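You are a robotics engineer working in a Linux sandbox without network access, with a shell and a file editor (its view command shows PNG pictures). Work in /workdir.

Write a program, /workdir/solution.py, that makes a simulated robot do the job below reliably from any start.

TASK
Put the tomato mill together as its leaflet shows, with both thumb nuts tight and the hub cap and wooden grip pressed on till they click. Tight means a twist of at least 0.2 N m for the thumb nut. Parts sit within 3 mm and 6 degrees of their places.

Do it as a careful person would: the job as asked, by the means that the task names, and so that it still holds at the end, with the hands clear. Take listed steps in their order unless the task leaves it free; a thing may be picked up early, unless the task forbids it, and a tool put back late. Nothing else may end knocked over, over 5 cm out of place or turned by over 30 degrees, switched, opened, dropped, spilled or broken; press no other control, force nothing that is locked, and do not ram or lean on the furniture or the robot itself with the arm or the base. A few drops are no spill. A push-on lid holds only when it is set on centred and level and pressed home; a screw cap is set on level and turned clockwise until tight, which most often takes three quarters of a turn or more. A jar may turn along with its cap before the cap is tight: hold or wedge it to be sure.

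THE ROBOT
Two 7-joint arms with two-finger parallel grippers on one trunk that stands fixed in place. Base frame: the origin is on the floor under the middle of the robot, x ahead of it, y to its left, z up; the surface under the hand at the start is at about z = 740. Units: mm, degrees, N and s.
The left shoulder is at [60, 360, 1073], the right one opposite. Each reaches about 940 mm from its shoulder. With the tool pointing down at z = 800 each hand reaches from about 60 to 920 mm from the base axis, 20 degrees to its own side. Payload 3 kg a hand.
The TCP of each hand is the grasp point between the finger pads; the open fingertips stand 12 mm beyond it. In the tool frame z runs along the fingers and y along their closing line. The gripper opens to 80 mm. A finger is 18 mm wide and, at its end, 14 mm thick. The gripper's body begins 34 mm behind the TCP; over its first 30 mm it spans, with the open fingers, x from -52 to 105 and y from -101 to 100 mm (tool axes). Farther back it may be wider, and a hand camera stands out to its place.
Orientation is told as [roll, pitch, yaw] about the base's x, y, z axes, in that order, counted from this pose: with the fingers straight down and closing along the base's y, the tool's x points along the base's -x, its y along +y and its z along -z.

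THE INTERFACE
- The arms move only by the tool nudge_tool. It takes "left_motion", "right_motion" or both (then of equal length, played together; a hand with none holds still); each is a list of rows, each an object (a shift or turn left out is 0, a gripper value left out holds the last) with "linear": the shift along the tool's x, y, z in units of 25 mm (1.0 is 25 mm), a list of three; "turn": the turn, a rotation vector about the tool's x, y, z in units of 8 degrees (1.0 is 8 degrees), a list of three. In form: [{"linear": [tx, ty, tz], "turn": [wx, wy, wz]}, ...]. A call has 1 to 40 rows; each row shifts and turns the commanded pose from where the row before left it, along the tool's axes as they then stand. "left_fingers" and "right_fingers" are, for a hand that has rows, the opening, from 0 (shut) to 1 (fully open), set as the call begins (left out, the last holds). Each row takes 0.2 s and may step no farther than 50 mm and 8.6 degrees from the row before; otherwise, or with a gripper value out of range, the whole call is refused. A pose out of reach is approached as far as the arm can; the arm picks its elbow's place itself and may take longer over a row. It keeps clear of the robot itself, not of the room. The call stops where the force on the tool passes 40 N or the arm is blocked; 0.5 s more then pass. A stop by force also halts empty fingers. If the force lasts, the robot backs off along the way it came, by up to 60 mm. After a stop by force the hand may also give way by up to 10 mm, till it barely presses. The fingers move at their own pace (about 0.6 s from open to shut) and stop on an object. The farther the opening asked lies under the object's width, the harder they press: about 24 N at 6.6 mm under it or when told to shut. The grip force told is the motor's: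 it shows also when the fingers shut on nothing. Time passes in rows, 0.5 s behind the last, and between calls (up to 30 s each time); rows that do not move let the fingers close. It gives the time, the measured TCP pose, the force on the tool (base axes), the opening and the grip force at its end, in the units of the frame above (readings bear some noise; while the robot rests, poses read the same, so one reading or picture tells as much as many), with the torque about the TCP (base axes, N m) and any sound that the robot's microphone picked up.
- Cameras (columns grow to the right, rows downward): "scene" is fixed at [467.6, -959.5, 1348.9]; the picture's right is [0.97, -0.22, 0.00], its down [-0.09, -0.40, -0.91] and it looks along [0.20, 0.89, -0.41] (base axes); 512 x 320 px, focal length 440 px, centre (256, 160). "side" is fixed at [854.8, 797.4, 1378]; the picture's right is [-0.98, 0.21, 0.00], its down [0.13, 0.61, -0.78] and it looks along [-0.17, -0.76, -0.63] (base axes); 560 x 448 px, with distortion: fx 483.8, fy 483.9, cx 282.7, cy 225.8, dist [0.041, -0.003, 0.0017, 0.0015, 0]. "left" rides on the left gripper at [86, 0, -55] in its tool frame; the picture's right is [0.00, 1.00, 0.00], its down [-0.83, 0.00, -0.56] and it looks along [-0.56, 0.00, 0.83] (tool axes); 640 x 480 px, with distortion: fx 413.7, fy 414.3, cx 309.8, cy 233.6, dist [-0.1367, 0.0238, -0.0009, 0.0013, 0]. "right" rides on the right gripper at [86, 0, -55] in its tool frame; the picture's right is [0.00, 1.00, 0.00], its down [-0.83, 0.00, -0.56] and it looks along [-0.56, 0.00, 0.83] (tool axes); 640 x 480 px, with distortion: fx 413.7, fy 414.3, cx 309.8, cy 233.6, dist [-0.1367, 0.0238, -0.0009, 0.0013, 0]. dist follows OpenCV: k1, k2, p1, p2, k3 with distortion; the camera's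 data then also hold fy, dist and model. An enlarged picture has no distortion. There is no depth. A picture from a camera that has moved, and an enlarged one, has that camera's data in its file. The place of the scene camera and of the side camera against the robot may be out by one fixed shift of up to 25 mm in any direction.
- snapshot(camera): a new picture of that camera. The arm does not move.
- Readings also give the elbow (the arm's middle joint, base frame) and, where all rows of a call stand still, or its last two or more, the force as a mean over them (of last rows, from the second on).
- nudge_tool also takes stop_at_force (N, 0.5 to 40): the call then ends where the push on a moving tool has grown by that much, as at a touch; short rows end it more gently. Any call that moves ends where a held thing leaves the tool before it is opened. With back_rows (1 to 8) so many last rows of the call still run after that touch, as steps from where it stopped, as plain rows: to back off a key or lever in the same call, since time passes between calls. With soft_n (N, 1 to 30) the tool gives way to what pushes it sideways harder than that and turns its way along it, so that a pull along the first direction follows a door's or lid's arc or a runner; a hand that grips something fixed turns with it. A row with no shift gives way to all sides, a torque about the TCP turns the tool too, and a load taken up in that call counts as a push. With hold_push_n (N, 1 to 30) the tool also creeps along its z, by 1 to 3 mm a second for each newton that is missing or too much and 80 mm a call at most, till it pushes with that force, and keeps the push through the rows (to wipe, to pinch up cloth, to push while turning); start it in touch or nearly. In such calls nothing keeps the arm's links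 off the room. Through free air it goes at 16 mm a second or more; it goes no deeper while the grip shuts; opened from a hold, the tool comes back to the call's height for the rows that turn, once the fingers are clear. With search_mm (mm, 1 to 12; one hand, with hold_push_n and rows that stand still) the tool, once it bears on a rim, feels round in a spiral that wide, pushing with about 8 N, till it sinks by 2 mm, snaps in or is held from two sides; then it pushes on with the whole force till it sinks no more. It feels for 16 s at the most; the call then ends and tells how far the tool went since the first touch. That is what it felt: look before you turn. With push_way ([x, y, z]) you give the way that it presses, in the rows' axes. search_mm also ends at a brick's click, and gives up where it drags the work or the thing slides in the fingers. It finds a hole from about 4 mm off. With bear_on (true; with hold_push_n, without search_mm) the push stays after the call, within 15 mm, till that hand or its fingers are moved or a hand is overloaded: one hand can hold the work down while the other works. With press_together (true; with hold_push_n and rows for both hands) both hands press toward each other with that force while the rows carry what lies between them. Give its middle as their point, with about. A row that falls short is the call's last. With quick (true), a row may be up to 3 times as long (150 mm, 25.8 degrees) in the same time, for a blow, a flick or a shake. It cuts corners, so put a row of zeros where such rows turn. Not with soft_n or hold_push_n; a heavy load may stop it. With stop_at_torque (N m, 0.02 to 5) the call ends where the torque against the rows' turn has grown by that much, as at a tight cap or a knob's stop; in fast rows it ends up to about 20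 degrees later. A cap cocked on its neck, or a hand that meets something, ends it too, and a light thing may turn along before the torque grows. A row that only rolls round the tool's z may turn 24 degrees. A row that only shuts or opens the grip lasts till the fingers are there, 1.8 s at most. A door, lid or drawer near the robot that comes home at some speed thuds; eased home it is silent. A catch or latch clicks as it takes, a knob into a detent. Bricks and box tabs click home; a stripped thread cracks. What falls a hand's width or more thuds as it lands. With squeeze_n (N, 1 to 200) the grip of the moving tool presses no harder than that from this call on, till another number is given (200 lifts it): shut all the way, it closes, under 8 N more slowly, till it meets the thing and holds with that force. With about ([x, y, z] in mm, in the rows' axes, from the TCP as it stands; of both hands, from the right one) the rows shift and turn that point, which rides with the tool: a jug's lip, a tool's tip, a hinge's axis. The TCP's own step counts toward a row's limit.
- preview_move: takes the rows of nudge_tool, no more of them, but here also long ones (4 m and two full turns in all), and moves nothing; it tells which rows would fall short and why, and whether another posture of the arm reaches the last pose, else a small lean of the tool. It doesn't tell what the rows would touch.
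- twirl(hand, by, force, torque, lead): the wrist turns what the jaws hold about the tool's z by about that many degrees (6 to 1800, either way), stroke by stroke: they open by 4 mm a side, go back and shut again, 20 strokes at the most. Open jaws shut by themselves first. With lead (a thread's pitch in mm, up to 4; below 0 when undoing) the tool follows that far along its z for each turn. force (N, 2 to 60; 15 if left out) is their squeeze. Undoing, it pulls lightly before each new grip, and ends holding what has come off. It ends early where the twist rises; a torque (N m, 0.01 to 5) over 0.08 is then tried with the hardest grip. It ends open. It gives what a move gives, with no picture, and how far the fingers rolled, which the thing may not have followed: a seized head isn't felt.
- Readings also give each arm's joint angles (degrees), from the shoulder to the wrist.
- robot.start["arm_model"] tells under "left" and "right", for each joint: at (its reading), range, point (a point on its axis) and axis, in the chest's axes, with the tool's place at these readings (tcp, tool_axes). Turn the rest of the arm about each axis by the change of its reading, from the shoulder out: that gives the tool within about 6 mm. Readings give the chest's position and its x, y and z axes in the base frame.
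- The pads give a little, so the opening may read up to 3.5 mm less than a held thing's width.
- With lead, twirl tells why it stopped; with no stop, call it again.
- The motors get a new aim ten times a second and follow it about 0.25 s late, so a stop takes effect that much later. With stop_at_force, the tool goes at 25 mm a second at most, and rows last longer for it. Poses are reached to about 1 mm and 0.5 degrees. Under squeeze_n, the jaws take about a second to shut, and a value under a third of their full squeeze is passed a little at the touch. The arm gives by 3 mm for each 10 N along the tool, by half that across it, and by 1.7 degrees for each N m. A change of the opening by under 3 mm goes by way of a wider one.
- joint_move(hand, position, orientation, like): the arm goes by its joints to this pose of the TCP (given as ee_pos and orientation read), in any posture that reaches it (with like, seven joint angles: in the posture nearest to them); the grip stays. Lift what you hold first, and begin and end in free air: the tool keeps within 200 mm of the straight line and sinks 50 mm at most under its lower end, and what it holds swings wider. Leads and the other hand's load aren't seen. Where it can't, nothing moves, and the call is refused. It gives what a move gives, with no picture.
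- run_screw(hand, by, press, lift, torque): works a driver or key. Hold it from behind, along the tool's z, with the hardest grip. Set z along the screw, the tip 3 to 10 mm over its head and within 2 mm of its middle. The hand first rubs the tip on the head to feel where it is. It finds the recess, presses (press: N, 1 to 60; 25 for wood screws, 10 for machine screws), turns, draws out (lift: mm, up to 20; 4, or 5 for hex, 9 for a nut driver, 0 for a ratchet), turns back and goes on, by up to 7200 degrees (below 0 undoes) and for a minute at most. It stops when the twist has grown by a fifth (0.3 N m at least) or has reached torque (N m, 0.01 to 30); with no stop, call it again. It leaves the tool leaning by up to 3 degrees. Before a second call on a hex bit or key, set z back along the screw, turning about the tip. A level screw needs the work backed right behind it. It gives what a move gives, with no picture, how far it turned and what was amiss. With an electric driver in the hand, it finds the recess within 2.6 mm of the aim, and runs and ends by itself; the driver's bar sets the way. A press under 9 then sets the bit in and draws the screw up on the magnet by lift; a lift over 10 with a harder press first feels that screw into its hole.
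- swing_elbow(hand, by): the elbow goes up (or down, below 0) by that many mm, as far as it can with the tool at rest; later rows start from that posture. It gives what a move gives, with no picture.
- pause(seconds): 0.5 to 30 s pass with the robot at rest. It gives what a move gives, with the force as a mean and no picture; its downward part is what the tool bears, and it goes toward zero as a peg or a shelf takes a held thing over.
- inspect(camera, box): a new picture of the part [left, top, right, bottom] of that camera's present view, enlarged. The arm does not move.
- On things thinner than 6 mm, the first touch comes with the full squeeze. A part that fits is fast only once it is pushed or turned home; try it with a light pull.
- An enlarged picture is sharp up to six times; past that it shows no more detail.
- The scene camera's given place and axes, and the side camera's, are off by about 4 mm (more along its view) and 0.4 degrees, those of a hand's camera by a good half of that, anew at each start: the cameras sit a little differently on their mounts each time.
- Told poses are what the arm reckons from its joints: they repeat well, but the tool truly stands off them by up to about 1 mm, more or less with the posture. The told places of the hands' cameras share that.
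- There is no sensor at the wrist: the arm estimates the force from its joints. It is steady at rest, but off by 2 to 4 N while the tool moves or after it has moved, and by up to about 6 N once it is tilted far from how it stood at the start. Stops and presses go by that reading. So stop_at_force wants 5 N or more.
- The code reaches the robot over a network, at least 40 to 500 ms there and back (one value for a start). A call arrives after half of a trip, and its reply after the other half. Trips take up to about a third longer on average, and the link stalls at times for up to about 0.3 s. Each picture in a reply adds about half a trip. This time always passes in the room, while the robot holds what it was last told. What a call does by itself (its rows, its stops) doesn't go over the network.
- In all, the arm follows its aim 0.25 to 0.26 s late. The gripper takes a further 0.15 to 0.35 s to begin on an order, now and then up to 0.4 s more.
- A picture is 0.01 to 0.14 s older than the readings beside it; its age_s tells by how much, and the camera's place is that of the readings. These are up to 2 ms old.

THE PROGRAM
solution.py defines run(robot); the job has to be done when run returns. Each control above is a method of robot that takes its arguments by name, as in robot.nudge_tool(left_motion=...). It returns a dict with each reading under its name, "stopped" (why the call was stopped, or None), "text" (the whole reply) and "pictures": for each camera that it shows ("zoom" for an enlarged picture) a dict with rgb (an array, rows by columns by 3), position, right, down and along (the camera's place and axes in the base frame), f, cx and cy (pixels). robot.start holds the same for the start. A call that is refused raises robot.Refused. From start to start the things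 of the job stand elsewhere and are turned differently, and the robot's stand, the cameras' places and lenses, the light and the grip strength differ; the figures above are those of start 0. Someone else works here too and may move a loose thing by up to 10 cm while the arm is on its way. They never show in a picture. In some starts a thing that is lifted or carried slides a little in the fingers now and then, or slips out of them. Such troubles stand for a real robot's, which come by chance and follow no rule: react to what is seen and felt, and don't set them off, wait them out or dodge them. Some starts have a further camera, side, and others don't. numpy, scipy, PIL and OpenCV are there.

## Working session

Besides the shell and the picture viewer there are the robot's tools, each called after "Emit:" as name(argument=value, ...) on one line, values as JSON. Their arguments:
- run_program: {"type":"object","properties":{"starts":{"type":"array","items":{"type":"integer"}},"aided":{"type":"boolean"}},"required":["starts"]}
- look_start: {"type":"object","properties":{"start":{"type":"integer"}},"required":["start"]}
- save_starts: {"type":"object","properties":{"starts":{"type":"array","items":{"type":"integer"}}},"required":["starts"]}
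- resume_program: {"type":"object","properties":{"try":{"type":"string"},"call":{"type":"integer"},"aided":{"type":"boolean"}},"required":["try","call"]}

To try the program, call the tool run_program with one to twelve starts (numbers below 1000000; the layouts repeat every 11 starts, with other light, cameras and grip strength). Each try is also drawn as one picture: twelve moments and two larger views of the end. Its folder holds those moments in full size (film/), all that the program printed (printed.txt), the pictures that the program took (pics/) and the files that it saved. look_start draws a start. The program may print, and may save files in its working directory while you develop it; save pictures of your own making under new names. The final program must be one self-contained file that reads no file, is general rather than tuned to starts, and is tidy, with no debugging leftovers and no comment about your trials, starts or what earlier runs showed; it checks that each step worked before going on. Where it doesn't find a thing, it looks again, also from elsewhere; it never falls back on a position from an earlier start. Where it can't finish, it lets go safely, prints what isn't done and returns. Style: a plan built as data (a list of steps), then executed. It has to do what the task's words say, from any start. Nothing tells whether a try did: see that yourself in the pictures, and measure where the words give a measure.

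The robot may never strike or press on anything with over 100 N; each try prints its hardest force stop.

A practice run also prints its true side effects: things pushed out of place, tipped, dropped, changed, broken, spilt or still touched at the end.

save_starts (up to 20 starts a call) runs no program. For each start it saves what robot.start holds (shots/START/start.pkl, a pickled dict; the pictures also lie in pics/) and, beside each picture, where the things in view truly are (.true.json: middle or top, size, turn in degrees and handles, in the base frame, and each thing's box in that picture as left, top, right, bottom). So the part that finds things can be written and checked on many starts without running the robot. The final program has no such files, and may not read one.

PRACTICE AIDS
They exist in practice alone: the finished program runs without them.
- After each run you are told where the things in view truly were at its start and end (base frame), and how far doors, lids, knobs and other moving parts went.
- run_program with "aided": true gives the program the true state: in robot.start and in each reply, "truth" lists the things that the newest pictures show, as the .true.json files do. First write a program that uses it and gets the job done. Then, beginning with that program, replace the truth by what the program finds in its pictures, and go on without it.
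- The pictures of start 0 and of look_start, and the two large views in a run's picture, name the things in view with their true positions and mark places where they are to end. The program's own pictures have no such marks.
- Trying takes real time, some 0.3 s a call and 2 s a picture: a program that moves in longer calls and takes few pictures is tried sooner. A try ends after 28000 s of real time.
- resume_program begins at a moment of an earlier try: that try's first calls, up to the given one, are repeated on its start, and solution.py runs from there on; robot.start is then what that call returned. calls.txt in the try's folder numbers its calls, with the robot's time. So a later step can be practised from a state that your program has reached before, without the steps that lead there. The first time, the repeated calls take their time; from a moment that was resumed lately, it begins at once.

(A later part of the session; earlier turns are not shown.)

```bash
cd /workdir; cat src/e_hands.py src/f_parts.py
```

```text
# ---------------------------------------------------------------- the hands


class Trouble(Exception):
    """Something didn't go as meant; the step may be tried again after a new look round."""


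DOWN = pose(turn=(0, 180, 0))


def tool_pose(at, yaw, lean=(0, 0, 0)):
    """The fingers straight down at this yaw, then leant over by a level rotation vector."""
    return pose(at, lean) @ pose(turn=(0, 0, yaw)) @ DOWN


def lean_of(T):
    return unit(np.cross(T[:3, 2], Z)) * (180 - tilt_of(T))


def yaw_of(T):
    return heading((pose(turn=-lean_of(T)) @ T @ DOWN)[:3, 0])


def raised(T, height):
    return nudged(T, (0, 0, height))


class Hand:
    """One arm with its gripper and camera. aim is the pose that it was last told to take."""

    def __init__(self, robot, name, readings):
        self.robot, self.name, self.readings = robot, name, readings
        model = robot.start["arm_model"][name]
        self.shoulder = robot.start["chest position"] + np.array(model["point"][1]) @ robot.start["chest axes"]
        self.side = np.sign(self.shoulder[1])
        self.rolls = np.sort(-np.sign(np.dot(model["axis"][6], model["tool_axes"][2])) * np.array(model["range"][6]))
        self.home = tool_pose(self.shoulder + (400, -20 * self.side, 30), 0)
        self.aim, self.mount, self.grey = self.tool, CAMERA, None
        self.held, self.grasp, self.heard = None, None, ""
        self.wide = View(robot.start["pictures"][name], name, self.tool, self.width)

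    @property
    def tool(self):
        T = pose(self.readings[self.name + "_ee_pos"])
        T[:3, :3] = Rotation.from_euler("xyz", self.readings[self.name + "_orientation"], degrees=True).as_matrix()
        return T @ DOWN

    @property
    def width(self):
        return self.readings[self.name + "_width"]

    def bodies(self):
        return [(PALM, self.tool)] + finger_bodies(self.tool, self.width)

    def call(self, control, **arguments):
        reply = getattr(self.robot, control)(**arguments)
        self.readings.update({key: value for key, value in reply.items() if key.startswith(("left_", "right_"))})
        self.heard += str(reply.get("heard") or "")
        return reply

    def yaw(self, T):
        """The yaw of a pose, counted the way that the wrist can turn to it."""
        straight = heading(T[:3, 3] - self.shoulder) + self.rolls.mean()
        return straight + wrap(yaw_of(T) - straight)

    def strain(self, T):
        """How awkward a pose is for the arm; infinite where it is out of reach."""
        wrist = T[:3, 3] - 210 * T[:3, 2] - self.shoulder
        stretch = np.linalg.norm(wrist - 88 * unit(wrist - (wrist @ T[:3, 2]) * T[:3, 2]))
        roll = self.yaw(T) - heading(T[:3, 3] - self.shoulder)
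        spare = min(roll - self.rolls[0], self.rolls[1] - roll)
        apart = flat(T[:3, 3] - 200 * T[:3, 2] - self.home[:3, 3] * (1, -1, 1))      # from the other hand at rest
        if not 280 < stretch < 715 or spare < 10 or apart < 245:
            return np.inf
        return 2 * max(stretch - 695, 0) + 0.7 * max(35 - spare, 0)

    def line(self, start, goal, pace, swing=8):
        """Poses after start up to goal, at most pace mm and swing degrees apart."""
        a, b = (np.r_[T[:3, 3], lean_of(T), self.yaw(T)] for T in (start, goal))
        change = b - a
        count = max(np.linalg.norm(change[:3]) / pace, (np.linalg.norm(change[3:6]) + abs(change[6])) / swing, 1)
        count = int(np.ceil(count - 1e-6))
        return [tool_pose(p[:3], p[6], p[3:6]) for p in a + np.outer(np.arange(1, count + 1) / count, change)]

    def path(self, corners, pace, swing=8):
        return [T for a, b in zip([self.aim] + corners, corners) for T in self.line(a, b, pace, swing)]

    def rows(self, poses):
        steps = [inverse(a) @ b for a, b in zip([self.aim] + poses, poses)]
        return {self.name + "_motion": [{"linear": (s[:3, 3] / 25).tolist(), "turn": (turn_of(s) / 8).tolist()}
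                                        for s in steps]}

    def can_follow(self, corners):
        """Ask the robot whether the arm gets through these poses."""
        return "fall short" not in self.call("preview_move", **self.rows(self.path(corners, 400, 60)))["text"]

    def follow(self, poses, **options):
        """Go through the poses; tells why the arm stopped, if it did."""
        while poses:
            piece, poses = poses[:40], poses[40:]
            stopped = self.call("nudge_tool", **self.rows(piece), **options)["stopped"]
            emptied = "left the tool" in (stopped or "")
            if self.held and (emptied or self.width < 0.5 * self.held.width):
                part, self.held, self.aim = self.held, None, self.tool
                part.pose = None
                raise Trouble(f"the {part.kind} slipped out of the fingers")
            if emptied:     # late news of a slip that is already known
                self.aim = self.tool
                poses = piece[np.argmin([np.linalg.norm(T - self.aim) for T in piece]):] + poses
            elif stopped:
                way = unit(piece[-1][:3, 3] - self.aim[:3, 3])
                straight = "stop_at_force" in options
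                self.aim = nudged(self.aim, way * (way @ (self.tool - self.aim)[:3, 3])) if straight else self.tool
                return stopped
            else:
                self.aim = piece[-1]
        return None

    def move(self, corners, pace=45, **options):
        """Move through free air, and take what the arm ends off its aim into the reckoning."""
        stopped = self.follow(self.path(corners, pace), **options)
        shift, turn = (self.tool - self.aim)[:3, 3], turn_of(self.tool @ inverse(self.aim))
        self.aim = nudged(self.aim, shift - 0.6 * np.clip(shift, -0.8, 0.8), turn - 0.6 * np.clip(turn, -0.4, 0.4))
        if stopped or np.linalg.norm(shift) > 12:
            raise Trouble(f"the {self.name} hand didn't get where it was sent ({stopped or 'out of reach'})")

    def feel(self, goal, force=6, pace=2):
        """Move straight to the goal, gently; tells whether a touch ended the move."""
        return bool(self.follow(self.path([goal], pace), stop_at_force=force))

    def rub(self, middle, radius, twist):
        """Go once round a small level circle, twisting to and fro."""
        self.follow([nudged(middle, radius * towards(angle), Z * twist * np.sin(np.radians(2 * angle)))
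                     for angle in range(0, 360, 24)] + [middle] * 2)

    def fingers(self, opening):
        """Open to so many mm, or shut with 0."""
        self.follow([self.aim] * (3 if opening == 0 else 2), **{self.name + "_fingers": min(opening / 80, 1.0)})

    def look(self, points=None):
        """A picture of all that the camera sees, or an enlarged one of these points."""
        if points is None:
            picture = self.call("snapshot", camera=self.name)["pictures"][self.name]
        else:
            spots = np.clip(self.wide.project(apply(self.wide.tool @ inverse(self.tool), points)), 0, self.wide.size)
            half = np.array([4, 3]) * np.clip((np.ptp(spots, axis=0) / (8, 6)).max() + 7, 14, 80)
            middle = np.clip((spots.min(0) + spots.max(0)) / 2, half, self.wide.size - half)
            frame = [int(round(v)) for v in (*(middle - half), *(middle + half))]
            picture = self.call("inspect", camera=self.name, box=frame)["pictures"]["zoom"]
        return View(picture, self.name, self.tool, self.width, self.mount, self.grey)


# ---------------------------------------------------------------- the parts and how they are held

Grasp = namedtuple("Grasp", "pose cost fits")       # the tool's pose in the part's frame; fits: good for fitting it
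# period: the turn about its axis that brings a part back to the same look (0: round); flips: both ends are
# alike; rests: the directions in its own frame that may point up when it lies on the table, the right one first.
Kind = namedtuple("Kind", "period flips rests width grasps")
PITCHES = (0, 13, 26, 38, 45, 64, 77, 90, 103, 116, 154, 167)


def pinches(heights, back, spins=range(0, 360, 15), pitches=PITCHES):
    """Grasps across a part's axis, from above or pitched about the line that the fingers close on."""
    return [Grasp(pose((0, 0, height), (0, 0, spin)) @ pose(turn=(0, sign * pitch, 0)) @ DOWN @ pose((0, 0, -behind)),
                  8 * rank + 6 * (behind > back), pitch == 0)
            for rank, height in enumerate(heights) for spin in spins for pitch in pitches
            for sign in ((1, -1) if pitch else (1,)) for behind in ((back, 8) if pitch else (back,))]


def bar_pinches(offsets, height, back):
    """Grasps across a bar, at its middle or, when that can't be got at, farther along."""
    return [Grasp(pose((sign * offset, 0, height), (0, sign * pitch, 0)) @ DOWN @ pose((0, 0, -back), (0, 0, flip)),
                  1.3 * offset + pitch, offset == pitch == 0)
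            for offset in offsets for sign in (1, -1) for pitch in PITCHES[:5] for flip in (0, 180)]


def rim_pinches(radius, height, lean, spins):
    """Grasps of a wall from above."""
    return [Grasp(pose(turn=(0, 0, spin)) @ pose((0, radius, height), (-lean, 0, 0)) @ DOWN @ pose(turn=(0, 0, flip)),
                  0, True) for spin in spins for flip in (0, 180)]


KINDS = {
    "stand": Kind(180, False, [Z], 4, []),
    "bridge": Kind(180, True, [Z], 28, bar_pinches((0, 12, 25, 45, 70), 8, 6)),
    "bowl": Kind(180, False, [Z], 4, rim_pinches(59.7, 46, 24, (-15, 0, 15, 165, 180, 195))),
    "cup": Kind(0, False, [Z], 3, rim_pinches(39.5, 50, 0, range(0, 360, 15))),
    "spindle": Kind(120, False, [Z], 14, pinches([71, 58], 3)),
    "sieve": Kind(0, False, [Z], 11, pinches([17], 3, pitches=PITCHES[:5])),
    "crank": Kind(360, False, [Z], 24.5, pinches([9.5], 6, (-30, -15, 0, 15, 30, 150, 165, 180, 195, 210), PITCHES[:3])),
    "grip": Kind(0, False, [Z, X, -Z], 24, pinches([26, 12], 6)),
    "nut": Kind(0, False, [Z, X, -Z], 26.5, pinches([9], 6)),
    "sleeve": Kind(0, True, [Z, X], 18.5, pinches([16], 6)),
    "cap": Kind(0, False, [Z, X, -Z], 20, pinches([8.5], 6)),
    "spring": Kind(0, True, [Z, X], 20, pinches([35], 5)),
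}
SPARE = 14      # how much wider than a part the fingers open


class Part:
    """A part of the mill. Its pose is None while it isn't known."""

    def __init__(self, kind):
        self.kind, self.shape = kind, SHAPES[kind]
        self.period, self.flips, self.rests, self.width, self.grasps = KINDS[kind]
        self.pose, self.fitted, self.clicked = None, False, False
        self.decoys = []        # places where it was looked for in vain

    def points(self, T=None):
        return apply(self.pose if T is None else T, self.shape.cloud)

    def middle(self):
        return apply(self.pose, self.shape.middle)

    def lose(self, T):
        """Note that the part isn't in the pose T, where it was thought to be."""
        self.pose = None
        self.decoys.append(apply(T, self.shape.middle))

    def resting(self, turned, floor=TABLE):
        """The pose raised or lowered till the part just touches the floor."""
        return raised(turned, floor - self.shape.bottom(turned))

    def rest_poses(self, floor=TABLE):
        """Each way that the part may lie, with the turn after which it looks the same."""
        poses = [pose(turn=unit(np.cross(up, Z) + 1e-6 * Y) * np.degrees(np.arccos(up[2]))) for up in self.rests]
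        return [(self.resting(T, floor), self.period if abs(T[2, 2]) > 0.999 else 180 if self.flips else 360) for T in poses]

    def turned_over(self, T):
        return T @ pose(2 * self.shape.middle * Z, (0, 180, 0))

    def upright(self):
        return abs(self.pose[2, 2]) > 0.95 if self.flips else self.pose[2, 2] > 0.95

    def alike(self, T):
        """The poses in which the part looks as it does in T."""
        turns = [T @ pose(turn=(0, 0, angle)) for angle in range(0, 360, self.period or 15)]
        return turns + [self.turned_over(U) for U in turns if self.flips]


@functools.cache
def finger_points(opening):
    return np.vstack([apply(T, shape.cloud) for shape, T in finger_bodies(np.eye(4), opening)])


def hand_points(opening):
    return np.vstack([finger_points(round(opening)), PALM.cloud])


class Relief:
    """How high the things on the table stand, cell by cell."""
    CELL, LOW, SHAPE = 2, np.array([380, -560]), (340, 560)

    def __init__(self, points):
        self.heights = {0: np.full(self.SHAPE, TABLE, np.float32)}
        np.maximum.at(self.heights[0], self.cells(points), points[:, 2].astype(np.float32))

    @classmethod
    def cells(cls, points):
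        cells = np.clip(((points[..., :2] - cls.LOW) / cls.CELL).astype(int), 0, np.subtract(cls.SHAPE, 1))
        return cells[..., 0], cells[..., 1]

    @classmethod
    def inland(cls, points):
        """How far each cell lies inside the hull of the points."""
        outline = cv2.convexHull(np.stack(cls.cells(points)[::-1], 1).astype(np.int32))
        return cls.CELL * cv2.distanceTransform(cv2.fillConvexPoly(np.zeros(cls.SHAPE, np.uint8), outline, 1), cv2.DIST_L2, 3)

    def widened(self, berth):
        """The heights with each thing grown by berth mm to all sides."""
        if berth not in self.heights:
            x, y = np.indices((berth // self.CELL * 2 + 1,) * 2) - berth // self.CELL
            disc = np.hypot(x, y) < berth / self.CELL + 0.5
            self.heights[berth] = cv2.dilate(self.heights[0], disc.astype(np.uint8))
        return self.heights[berth]

    def gap(self, points, berth):
        """The least height of the points over anything within berth mm of them."""
        return float((points[:, 2] - self.widened(berth)[self.cells(points)]).min())

    def crowding(self, tool, opening):
        """How tight it is for the open hand to come down to this pose; infinite where it doesn't fit."""
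        fingers, palm = apply(tool, finger_points(round(opening))), apply(tool, PALM.cloud)
        for cost, berth in ((0, 14), (6, 8), (20, 4), (45, 2)):
            if self.gap(fingers, berth) > 0.8 and self.gap(palm, berth + 4) > 3.5:
                return cost
        return np.inf
```

```bash
cd /workdir; cat src/g_bench.py src/h_planning.py
```

```text
# ---------------------------------------------------------------- what is known of the table

AREA = (480, -400), (990, 520)      # the part of the table that the hands may get to
NOTHING = np.zeros((0, 3))
Sighting = namedtuple("Sighting", "merit score fit")


def patches_within(mask, region, least):
    """The connected patches of the mask that have at least so many cells within the region."""
    patches, count = ndimage.label(mask)
    return mask & (np.bincount(patches[region], minlength=count + 1)[patches] >= least)


class Bench:
    """The parts, the bare table top and whatever else lies on it."""

    def __init__(self):
        self.parts = [Part(kind) for kind in KINDS for _ in range(2 if kind in ("nut", "sleeve") else 1)]
        self.stand = self.parts[0]
        self.stand.fitted = True
        self.mill = pose(turn=(0, 0, -90))      # the stand's last known pose, its x to the robot's right
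        self.slide = np.zeros(3)                # how far it is still to be slid
        self.clutter, self.table, self.inland, self.mapped = NOTHING, None, None, False

    def known(self, but=()):
        return [part for part in self.parts if part.pose is not None and part not in but
                and not (part.fitted and self.stand.pose is None)]

    def loose(self, but=()):
        return [part for part in self.known(but) if not part.fitted]

    def missing(self):
        return [part for part in self.parts if part.pose is None]

    def fitted(self, kind):
        return next(part for part in self.parts if part.fitted and part.kind == kind)

    def bodies(self, but=()):
        return [(part.shape, part.pose) for part in self.known(but)]

    def mill_bodies(self):
        return self.bodies(self.loose())

    def mill_points(self):
        return np.vstack([NOTHING] + [part.points() for part in self.known(self.loose())])

    def relief(self, but=(), extra=NOTHING):
        return Relief(np.vstack([self.clutter, extra] + [part.points() for part in self.known(but)]))

    def foreseen(self, part):
        """The bulk of the mill as it will stand when this part's turn comes."""
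        T = nudged(self.mill, self.slide)
        bowl = [] if part.kind in ("cup", "bowl") else [apply(raised(T, 78), SHAPES["bowl"].cloud)]
        return np.vstack([self.stand.points(T)] + bowl)

    def put(self, part, T):
        """Note a part's pose; what is fitted to the stand goes along with it."""
        if part is self.stand:
            yaw = heading(self.mill[:3, 0])
            T = pose((*T[:2, 3], TABLE), (0, 0, yaw + wrap(heading(T[:3, 0]) - yaw, 180)))
            for other in self.parts[1:]:
                if other.fitted:
                    other.pose = T @ inverse(self.mill) @ other.pose
            self.mill = T
        part.pose = T

    def refit(self, part, views, T=None):
        """Fit a part that lies still, or the mill as a whole, near a pose."""
        T = part.pose if T is None else T
        level = abs(T[2, 2]) > 0.999
        spread = (3, 3, 0.4, *[0.05 if level else 1.5] * 2, 5 if part.period or not level else 0)
        riders = [other for other in self.parts if part.fitted and other.fitted and other is not part]
        bodies = [(part.shape, T)] + [(other.shape, T @ inverse(self.mill) @ other.pose) for other in riders]
        result = fit(bodies, views, spread, self.bodies([part] + riders))
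        return result._replace(pose=slid_to(T, result.pose)) if level else result

    def recheck(self, views):
        """See whether things are still where they were; returns those that are gone."""
        gone = []
        for part in self.loose() + [self.stand] * (self.stand.pose is not None):
            if any(view.within(view.project(part.middle()), 25) for view in views):
                result = self.refit(part, views)
                if result.shown > 0.45 and result.quality < 0.3:
                    gone.append(part)
                elif result.shown > 0.3 and result.good and flat((result.pose - part.pose)[:3, 3]) > 3:
                    self.put(part, result.pose)
        for part in gone:
            part.pose = None
        return gone

    def sightings(self, part, sweeps, rests):
        """Fits of the part, lying in one of these rests, wherever the views suggest it: the likeliest first."""
        large = part.shape.radius > 70
        sweep = sweeps[large]
        cells = Relief.cells(sweep.places())
        doubt = 0.2 * (Relief(self.clutter).widened(10)[cells] > TABLE)
        if self.table is not None:
            doubt[self.table[cells] < 16] = 2
        for other in self.known():
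            doubt[sweep.cover(other.points())] = 2
        found = []
        for rest, period in rests:
            for score, T in sweep.guesses(part.shape, rest, period, doubt, 3 if large else 6):
                result = self.refit(part, sweep.views, T)
                vain = sum(flat(place - apply(T, part.shape.middle)) < 15 for place in part.decoys)
                if result.shown > 0.2:
                    found.append(Sighting(0.6 * result.quality + 0.6 * score - 0.3 * vain, score, result))
        return sorted(found, key=lambda sighting: -sighting.merit)

    def turned_best(self, part, views, T):
        """The best fit at any turn about the vertical; only its faint ears tell how a bowl is turned."""
        angles = range(0, 180, 7) if part.kind == "bowl" else [0]
        return max((self.refit(part, views, nudged(T, turn=angle * Z)) for angle in angles), key=lambda result: result.quality)

    def search(self, sweeps):
        """Note the missing parts that plainly stand upright on the table."""
        for part in self.missing():
            for _, score, result in self.sightings(part, sweeps, part.rest_poses()[:1]):
                if part.pose is None and result.quality > 0.42 and result.shown > 0.3 and score > 0.5:
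                    self.put(part, self.turned_best(part, sweeps[0].views, result.pose).pose)

    def read_table(self, views):
        """Map the bare table top, and take what is neither table nor part for something to keep off."""
        sweep = Sweep(views, *AREA, 3)
        plain, odd = np.zeros((2, *sweep.shape))
        for view, spots, shown in sweep.warps(9):
            unexplained = np.ones(view.free.shape, np.uint8)
            for part in self.known():
                outline = view.project(part.points(), keep=True)
                cv2.fillConvexPoly(unexplained, cv2.convexHull(np.round(outline).astype(np.int32)), 0)
            shown = shown * cv2.remap(cv2.erode(unexplained, None, iterations=5), spots, None, cv2.INTER_NEAREST)
            colours = view.sample(spots)
            level = np.log((colours.mean(-1) + 6) / (view.grey.mean() + 6))
            rough = cv2.morphologyEx(level, cv2.MORPH_GRADIENT, np.ones((3, 3), np.uint8))
            bare = (view.tone(colours, "steel") > 0.4) & (level > -0.7) & (level < 0.45) & (rough < 0.25)
            plain, odd = plain + shown * bare, odd + shown * ~bare
        places = sweep.places()
        points = np.vstack([part.points() for part in self.known()])[:, :2]
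        among = Relief.inland(points)[Relief.cells(places)] > 0
        table = patches_within(ndimage.binary_opening(plain > odd, iterations=2), among, 30)
        around = np.array(list(itertools.product(*zip(points.min(0) - (70, 160), points.max(0) + (25, 10)))))
        self.table, self.mapped = Relief.inland(places[table]), not self.missing()
        self.inland = np.minimum(self.table, Relief.inland(around))
        things = ndimage.binary_opening((odd >= plain) & (odd > 0), np.ones((3, 3)))
        things = ndimage.binary_closing(patches_within(things, self.inland[Relief.cells(places)] > 25, 100), iterations=3)
        heights = np.where(ndimage.binary_erosion(things, iterations=3), 27, 12)       # a rim may be mere shadow
        self.clutter = np.c_[places[things], TABLE + heights[things]]


# ---------------------------------------------------------------- choosing ways, grasps and places

HIGH = TABLE + 215      # an empty hand travels at least this high
# others are the loose parts in the way; room is the space that a plan needs, as points.
Hold = namedtuple("Hold", "cost hand grasp start tool others")
Spot = namedtuple("Spot", "cost tool settled others room")
NOWHERE = Spot(np.inf, None, None, set(), NOTHING)


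def route(hand, goal, relief):
    """Poses that lead to a point over the goal: high for an empty hand, as low as is clear for a loaded one."""
    body = hand_points(hand.width)[::2]
    if hand.held:
        body = np.vstack([body, hand.held.points(hand.grasp)])
    pace, berth, margin, floor = (25, 14, 14, TABLE) if hand.held else (42, 24, 25, HIGH)
    straight = [hand.aim] + hand.line(hand.aim, goal, 5, 2)
    aside = np.cross(unit((goal - hand.aim)[:3, 3] * (1, 1, 0)), Z)
    best = np.inf, None
    for detour in (0, 50, -50, 100, -100) if hand.held else (0,):
        via = [nudged(straight[len(straight) // 2], detour * aside)] if detour else []
        ends = [raised(T, TABLE - T[2, 3]) for T in [hand.aim] + via + [goal]]
        poses = ends[:1] + sum((hand.line(a, b, pace) for a, b in zip(ends, ends[1:])), [])
        heights = np.array([max(TABLE + margin - relief.gap(apply(T, body), berth), floor) for T in poses])
        heights[-1] = max(heights[-1], goal[2, 3])
        heights = ndimage.maximum_filter1d(heights, 3)
        heights = np.minimum(np.maximum.accumulate(heights), np.maximum.accumulate(heights[::-1])[::-1])
        if not hand.held:
            heights = np.maximum(heights, np.linspace(hand.aim[2, 3], goal[2, 3], len(poses)))
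        poses = [raised(T, height - TABLE) for T, height in zip(poses, heights)]
        cost = (heights - TABLE).sum() + 2 * abs(detour) + 1e4 * sum(np.isinf(hand.strain(T)) for T in poses[1:-1])
        best = min(best, (cost, poses), key=lambda pair: pair[0])
    return best[1]


def backed(tool):
    """The pose from which the fingers slide onto a part."""
    return tool @ pose((0, 0, -18))


def awkwardness(hand, tool, width, relief):
    """How hard it is for the hand to take hold, or let go, in this pose; infinite where it can't."""
    lean = 180 - tilt_of(tool)
    cost = 0.4 * lean + hand.strain(tool) if lean < 72 else np.inf
    for T in (tool, backed(tool))[:1 + (lean > 10)]:
        if cost < np.inf:
            cost += relief.crowding(T, width + SPARE) / (1 + (lean > 10))
    return cost


def toll(parts):
    """The cost of moving these parts out of the way."""
    return sum(100 + 2 * part.shape.radius for part in parts)


class Room:
    """What stands round a part, now or later on.

    With clearing, loose parts count as things that may be moved first.
    """

    def __init__(self, bench, part, clearing=False, later=False):
        extra = bench.foreseen(part) if later else NOTHING
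        self.part, self.relief = part, bench.relief([part], extra)
        self.loose = {other: Relief(other.points()) for other in bench.loose([part]) if clearing}
        self.fixed = bench.relief([part, *self.loose], extra) if clearing else self.relief

    def hindrance(self, hand, tool):
        """How hard it is to take hold in this pose, and the loose parts that have to go first."""
        cost = awkwardness(hand, tool, self.part.width, self.relief)
        if cost < np.inf or not self.loose:
            return cost, set()
        cost = awkwardness(hand, tool, self.part.width, self.fixed) + 20
        return cost, {other for other, relief in self.loose.items()
                      if cost < np.inf and flat(other.middle() - tool[:3, 3]) < 170 + other.shape.radius
                      and awkwardness(hand, tool, self.part.width, relief) == np.inf}

    def holds(self, hand, T, fitting=False):
        """The ways for the hand to pick the part up from the pose T, the easiest first."""
        part, found = self.part, []
        for U in [T] + [part.turned_over(T)] * part.flips:
            for grasp in part.grasps:
                tool = U @ grasp.pose
                if tool[2, 2] < -0.69 and abs(tool[2, 1]) < 0.14 + abs(grasp.pose[2, 1]) and (grasp.fits or not fitting):
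                    cost, others = self.hindrance(hand, tool)
                    if cost < np.inf:
                        cost += grasp.cost + 0.03 * abs(hand.yaw(tool) - hand.yaw(hand.aim))
                        found.append(Hold(cost, hand, grasp.pose, U, tool, others))
        return sorted(found, key=lambda hold: hold.cost + toll(hold.others))


def tipped(up, towards_up, most):
    """The rotation that turns the direction up onto towards_up, by at most so many degrees."""
    angle = np.degrees(np.arccos(np.clip(up @ towards_up, -1, 1)))
    return pose(turn=unit(np.cross(up, towards_up) + 1e-7 * Y) * min(angle, most))


def set_downs(part, grasp, rank):
    """Tool poses over the origin that stand a part, held so, on the table in its rest of that rank.

    Each comes with the pose that the part then settles in. It may be let go leaning a little.
    """
    up = grasp[:3, :3] @ part.rests[rank]
    if part.period == 0 and abs(part.rests[rank][2]) < 0.5:
        up = unit(-Z + grasp[2, 2] * grasp[:3, 2] + 1e-6 * X)
    elif part.flips:
        up = up * -np.sign(up[2])
    for lean in (0, 6, 11, 16):
        tool = tipped(apply(tipped(up, -Z, lean), up), Z, 180)
        tool = raised(tool, TABLE - part.shape.bottom(tool @ grasp))
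        if apply(tool, hand_points(part.width + SPARE))[:, 2].min() > TABLE + 1 and tool[2, 2] < -0.35:
            settled = tipped(tool[:3, :3] @ up, Z, 180)
            return [(tool, part.resting(nudged(tool @ grasp, turn=turn_of(settled))))]
    return []


class Places:
    """The spots of the table where a part may be left: for the left hand, or if need be anywhere."""

    def __init__(self, bench, room, left, reserved, anywhere):
        self.room, self.part, self.left, self.inland, self.anywhere = room, room.part, left, bench.inland, anywhere
        self.later, tall = Room(bench, self.part, bool(room.loose), later=True), self.part.shape.high[2]
        heights = room.fixed.widened(4) - TABLE
        taken = Relief(reserved[reserved[:, 2] < TABLE + tall + 12] * (1, 1, 0) + (TABLE + 1) * Z).widened(10) - TABLE
        far = [Relief.CELL * cv2.distanceTransform((np.maximum(heights, taken) < level).astype(np.uint8), cv2.DIST_L2, 3)
               for level in (0.5, 45)]
        self.space = np.minimum(far[0] * (0.65 if tall > 45 else 1), far[1] * 0.6)
        spots = Relief.LOW + Relief.CELL * (np.argwhere((self.inland > 25)[::5, ::5]) * 5 + 0.5)
        reach = np.linalg.norm(spots - left.shoulder[:2], axis=1)
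        self.spots = spots[(reach < 785) | anywhere]
        self.remote = toll([self.part]) * (reach[(reach < 785) | anywhere] >= 785)

    def options(self, hold, rank):
        """Set-downs on which the part finds room, the likeliest first: cost, tool and part poses, parts in the way."""
        options, loose = [], list(self.room.loose)
        for tool, settled in set_downs(self.part, inverse(hold.grasp), rank):
            for angle in range(0, 360, 20):
                turn = pose(turn=(0, 0, angle + yaw_of(hold.tool) - yaw_of(tool)))
                footprint = self.part.points(turn @ settled)[::len(self.part.shape.cloud) // 80 + 1, :2]
                cells = Relief.cells(self.spots[:, None] + footprint)
                space, inland = self.space[cells].min(1), self.inland[cells].min(1)
                met = np.array([self.room.loose[other].widened(14)[cells].max(1) > TABLE for other in loose], bool)
                met = met.reshape(len(loose), len(self.spots))
                costs = (0.12 * np.linalg.norm(self.spots - hold.tool[:2, 3], axis=1) + 0.15 * abs(wrap(angle))
                         + 2.5 * np.maximum(32 - space, 0) + 0.8 * np.maximum(60 - inland, 0) + self.remote)
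                options += [(costs[i], pose((*self.spots[i], 0)) @ turn, tool, settled,
                             hold.others | {other for other, hit in zip(loose, met[:, i]) if hit})
                            for i in np.flatnonzero((space > 4) & (inland > 18))]
        return sorted(options, key=lambda option: option[0] + toll(option[-1]))

    def best(self, hold, rank):
        """The best spot for the part, held so, to lie in its rest of that rank."""
        hand, best, tried = hold.hand, NOWHERE, 0
        for cost, move, tool, settled, others in self.options(hold, rank):
            if cost + toll(others) >= best.cost or tried > 60:
                break
            tool, settled = move @ tool, move @ settled
            more, crowd = self.room.hindrance(hand, tool)
            cost, others = cost + more + 0.1 * abs(hand.yaw(tool) - hand.yaw(hold.tool)), others | crowd
            if cost + toll(others) < best.cost:
                tried += 1
                again = self.later.holds(self.left, settled, fitting=rank == 0)[:1]
                if again or self.anywhere and flat(settled[:3, 3] - self.left.shoulder) > 780:
                    others = others.union(*[next_hold.others for next_hold in again])
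                    cost += toll(others) + (again[0].cost if again else 30)
                    hands = [apply(T, hand_points(self.part.width + SPARE))
                             for U in [hold.tool, tool] + [next_hold.tool for next_hold in again] for T in (U, backed(U))]
                    spot = Spot(cost, tool, settled, others, np.vstack(hands + [self.part.points(settled)]))
                    best = min(best, spot, key=lambda spot: spot.cost)
        return best


def lookouts(hand, other, targets, bodies, relief, beside):
    """Poses from which the hand's camera sees the targets, the best first.

    Each target is a set of points with the bodies, besides the given ones, that may hide them.
    With beside, the view is a low one, across the other hand's line of sight.
    """
    focus = np.mean([points.mean(0) for points, _ in targets], 0)
    straight, across = heading(focus - hand.shoulder), heading(focus - apply(other.tool, CAMERA[:3, 3]))
    crowd = cKDTree(apply(other.tool, hand_points(other.width)))
    asides, dips = (range(-12, 70, 12), (16, 27, 38)) if beside else (range(-100, 101, 20), (42, 56))
    options = []
    for aside, dip, distance in itertools.product(asides, dips, (270, 350)):
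        level = towards(straight + aside)
        eye = focus - distance * (level * np.cos(np.radians(dip)) - Z * np.sin(np.radians(dip)))
        tool = tool_pose((0, 0, 0), straight + aside, np.cross(level, Z) * (56 - dip))
        tool = nudged(tool, eye - apply(tool, CAMERA[:3, 3]))
        body = apply(tool, hand_points(80)[::3])
        if hand.strain(tool) < 15 and relief.gap(body, 24) > 20 and crowd.query(body, distance_upper_bound=60)[0].min() > 55:
            shown = min(in_sight(points, eye, bodies + more).mean() for points, more in targets)
            angle = abs(np.sin(np.radians(straight + aside - across))) if beside else 1 - abs(aside) / 1000
            options.append(((0.05 + shown) * angle / np.sqrt(distance), tool))
    return [tool for _, tool in sorted(options, key=lambda option: -option[0])]
```

```bash
cd /workdir; sed -n 278,302p src/i_job.py; cat dev/tr.py; ls runs | tail -12; ls runs/020_start12; cat dev/wrap.py
```

```text
                self.pick(part, hold)
                return self.set_down(hold.hand, spot)
            if depth < 3:
                for other in sorted(spot.others, key=lambda other: -other.shape.high[2]):
                    self.shift(other, np.vstack([reserved, spot.room]), depth + 1)
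        raise Trouble(f"the way to the {part.kind} can't be cleared")

    # ------------------------------------------------------------ putting a part on the mill

    def seat(self, step):
        return self.bench.fitted(step.guide).pose @ pose(step.at)

    def plan_fit(self, part, step):
        """The easiest way for the left hand to take the part to its seat: cost, hold and the seat's turn."""
        hand, room, seat = self.left, Room(self.bench, part), self.seat(step)
        best, costs = (np.inf, None, None), {}
        for hold in room.holds(hand, part.pose, fitting=True) if part.upright() else []:
            for angle in range(0, 360, part.period or 15):
                tool = raised(seat @ pose(turn=(0, 0, angle)) @ hold.grasp, step.drop)
                key = tuple(np.round(tool[:3], 1).ravel())
                if key not in costs:
                    costs[key] = (room.hindrance(hand, tool)[0] + hand.strain(raised(tool, step.entry + 14))
                                  + 0.3 * abs(wrap(yaw_of(tool) + 40)))
                cost = (hold.cost + costs[key] + 0.08 * abs(hand.yaw(tool) - hand.yaw(hold.tool))
                        + 0.02 * flat((hold.tool - seat)[:3, 3]))
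import sys,re
# tr.py run N [pattern] [index list]: N compact lines before each trouble
r,n=sys.argv[1],int(sys.argv[2]); pat=sys.argv[3] if len(sys.argv)>3 else 'TROUBLE|REFUSED'; idx=[int(x) for x in sys.argv[4].split(',')] if len(sys.argv)>4 else None; after=int(sys.argv[5]) if len(sys.argv)>5 else 0
def c(l):
    l=re.sub(r' +',' ',l.strip()); l=re.sub(r'^(\d+)\.\d #\d+',r'\1',l); l=re.sub(r'STOP stopped in row (\d+) \(\w+ hand\): the force on the tool changed.*',r'TOUCH\1',l); l=re.sub(r'; the commanded.*','',l); l=re.sub(r'stopped in row (\d+) \(\w+ hand\): ',r'r\1 ',l)
    l=re.sub(r"\{'\w+_fingers': ([\d.]+)\}",r'f\1',l); l=re.sub(r"\{'stop_at_force': ([\d.]+)\}",r's\1',l); l=l.replace("'",'').replace('-0.0','0').replace('0.0,','0,').replace(',0.0)',',0)')
    return l[:230]
L=[c(l) for l in open(f'/workdir/runs/{r}/log.txt')]
L=[l for i,l in enumerate(L) if not ('see_held' in l and i and 'see_held' in L[i-1] and 'A' not in sys.argv)]
last=-1;k=0
for i,l in enumerate(L):
    if re.search(pat,l):
        if idx is None or k in idx:
            a=max(last+1,i-n)
            if a>last+1: print('  ...')
            print('\n'.join(L[a:i+1+after])); last=i+after
        k+=1
018_start4
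018_start5
018_start6
018_start7
018_start8
019_start2
020_start10
020_start11
020_start12
020_start2
020_start4
020_start9
calls.txt
film
film.png
fits.pkl
log.txt
pics
printed.txt
solution.py


# ================= development wrapper
import sys, time, pickle, traceback
_KIND={'mill stand':'stand','catch cup':'cup','mill bowl':'bowl','sieve disc':'sieve','paddle spindle':'spindle','steel spring':'spring','bridge bar':'bridge','spacer sleeve':'sleeve','crank arm':'crank','thumb nut':'nut','hub cap':'cap','wooden grip':'grip'}
class _D: best=None; t=0.0; n=0; calls=0; truth=[]; fits=[]; log=None; job=None; depth=0
def _log(*a):
    _D.log.write('%6.1f #%d '%(_D.t,_D.calls)+' '*_D.depth+' '.join(str(x) for x in a)+'\n'); _D.log.flush()
def _r(v,n=1): return '('+','.join('%.*f'%(n,x) for x in np.ravel(v))+')'
def _kind(shape): return next((k for k in SHAPES if SHAPES[k] is shape),'FINGER' if shape is FINGER else 'PALM')
def _true(kind,at):
    c=[t for t in _D.truth if _KIND.get(t['name'])==kind]
    if not c: return ''
    t=min(c,key=lambda t:np.linalg.norm(np.array(t['centre'])-at))
    return 'TRUE %s y%s t%s z%s'%(_r(t['centre'],0),t['yaw'],t['tilt'],_r(t['foot_top_z'],0))
_call=Hand.call
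def _hcall(self,control,**k):
    try: r=_call(self,control,**k)
    except Exception as e:
        _log('REFUSED',control,self.name,str(e)[:300]); raise
    _D.t=r.get('time_s',_D.t); _D.calls+=1
    if r.get('pictures'):
        _D.n+=len(r['pictures'])
        if r.get('truth'): _D.truth=r['truth']
    n=self.name
    if control=='twirl': _log('twirl',{a:b for a,b in k.items() if a!='hand'},[l for l in r['text'].split('\n') if not l.startswith(('left_','right_','chest','time'))],_r(r[n+'_ee_pos']),r[n+'_width'],'T',_r(r[n+'_torque'],2),'STOP',r['stopped'])
    elif control=='preview_move':
        if 'fall short' in r['text']: _log('preview',n,r['text'][:260].replace('\n',' '))
    elif control=='nudge_tool':
        extra={a:(round(b,2) if isinstance(b,float) else b) for a,b in k.items() if not a.endswith('_motion')}
        _log('.',n[0],len(k[n+'_motion']),extra or '',_r(r[n+'_ee_pos']),_r(r[n+'_orientation']),'F',_r(r[n+'_force']),('T'+_r(r[n+'_torque'],2)) if 'stop_at_torque' in k else '','w',r[n+'_width'],('STOP '+r['stopped'][:110]) if r['stopped'] else '',('HEARD '+str(r['heard'])) if r.get('heard') else '')
    return r
Hand.call=_hcall
_look=Hand.look
def _hlook(self,points=None):
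    v=_look(self,points); v.serial=_D.n; v.zoom=points is not None; return v
Hand.look=_hlook
_fit=fit
def fit(bodies,views,spread,others=(),spans=(5,2,1),axes=None,near=None):
    r=_fit(bodies,views,spread,others,spans,axes,near)
    f=sys._getframe(1); names=[]
    while f and len(names)<3:
        if not f.f_code.co_name.startswith('<') and f.f_code.co_name not in('g','best_fit'): names.append(f.f_code.co_name)
        f=f.f_back
    who,up=names[:2]
    if who=='fit_after': who,up=names[1:]
    if up=='sightings' or names[2]=='search': return r
    k=_kind(bodies[0][0]); names=lambda bs:[(_kind(s),T) for s,T in bs]
    _D.fits.append(dict(t=_D.t,who=who,up=up,bodies=names(bodies),others=names(others),spread=spread,spans=spans,axes=axes,near=near is not None,result=tuple(r),
        views=[dict(serial=v.serial,zoom=v.zoom,hand=v.hand,tool=v.tool,opening=v.opening,camera=v.camera,grey=v.grey,blockers=names(v.blockers)) for v in views]))
    d=(r.pose-bodies[0][1])[:3,3]
    multi=who in('see_held','fit_on_guide') or up=='turned_best'
    if multi and _D.best and _D.best[0]==(who,_D.calls) and _D.best[1]>=r.quality: return r
    _D.best=((who,_D.calls),r.quality)
    if up!='recheck' or (r.shown>.3 and (r.quality<.4 or flat(d)>2.5)):
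        _log('fit%d'%(len(_D.fits)-1),who,up if who=='refit' else '',k+'+'*(len(bodies)>1)+'~'*(near is not None),[v.hand[0]+str(v.serial) for v in views],'e%.2f c%.2f s%.2f'%r[1:],'d',_r(d),_r(turn_of(r.pose@inverse(bodies[0][1]))),'mid',_r(apply(r.pose,bodies[0][0].middle)),'y%.1f t%.1f'%(heading(r.pose[:3,0]),tilt_of(r.pose)),_true(k,r.pose[:3,3]))
    return r
def _trace(cls,name,result=False):
    f=getattr(cls,name)
    def g(self,*a,**k):
        _log('>',name,*[x.kind if hasattr(x,'kind') else x.name if hasattr(x,'name') else x.hand.name if hasattr(x,'hand') and hasattr(x.hand,'name') else '' for x in a]); _D.depth+=1
        try:
            r=f(self,*a,**k)
            if result: _log('<',name,_r(r))
            return r
        except Trouble as e:
            if not hasattr(e,'logged'): e.logged=1; _log('TROUBLE',e)
            raise
        finally:
            _D.depth-=1
            if name=='carry_out': pickle.dump(_D.fits,open('fits.pkl','wb'))
    setattr(cls,name,g)
for _n in _TRACED:
    if hasattr(Job,_n.rstrip('=')): _trace(Job,_n.rstrip('='),_n.endswith('='))
_search=Bench.search
_sightings=Bench.sightings
def _rec(self,views,missing):
    _D.fits.append(dict(t=_D.t,who='search',missing=missing,parts=[(p.kind,p.pose,p.fitted) for p in self.parts],views=[dict(serial=v.serial,zoom=v.zoom,hand=v.hand,tool=v.tool,opening=v.opening,camera=v.camera,grey=v.grey,blockers=[(_kind(s),T) for s,T in v.blockers]) for v in views]))
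def _bsearch(self,sweeps):
    before=self.missing(); _search(self,sweeps)
    _log('search: missing',[p.kind for p in self.missing()]); _rec(self,sweeps[0].views,[p.kind for p in before])
def _bsight(self,part,sweeps,rests,*a):
    r=_sightings(self,part,sweeps,rests,*a)
    if sys._getframe(1).f_code.co_name!='search':
        _rec(self,sweeps[0].views,[part.kind]); at=apply(r[0].fit.pose,part.shape.middle) if r else np.zeros(3)
        _log('sightings%d'%(len(_D.fits)-1),part.kind,' | '.join('%s t%d m%.2f sc%.2f q%.2f'%(_r(apply(x.fit.pose,part.shape.middle),0),tilt_of(x.fit.pose),x.merit,x.score,x.fit.quality) for x in r[:3]),_true(part.kind,at))
    return r
Bench.search=_bsearch; Bench.sightings=_bsight
_run=run
def run(robot):
    _D.log=open('log.txt','w')
    try: _run(robot)
    except Exception:
        print(traceback.format_exc()[-1500:]); _log(traceback.format_exc())
    pickle.dump(_D.fits,open('fits.pkl','wb'))
    print('sim time %.0f, calls %d, cpu %.0f'%(_D.t,_D.calls,time.process_time()))
```

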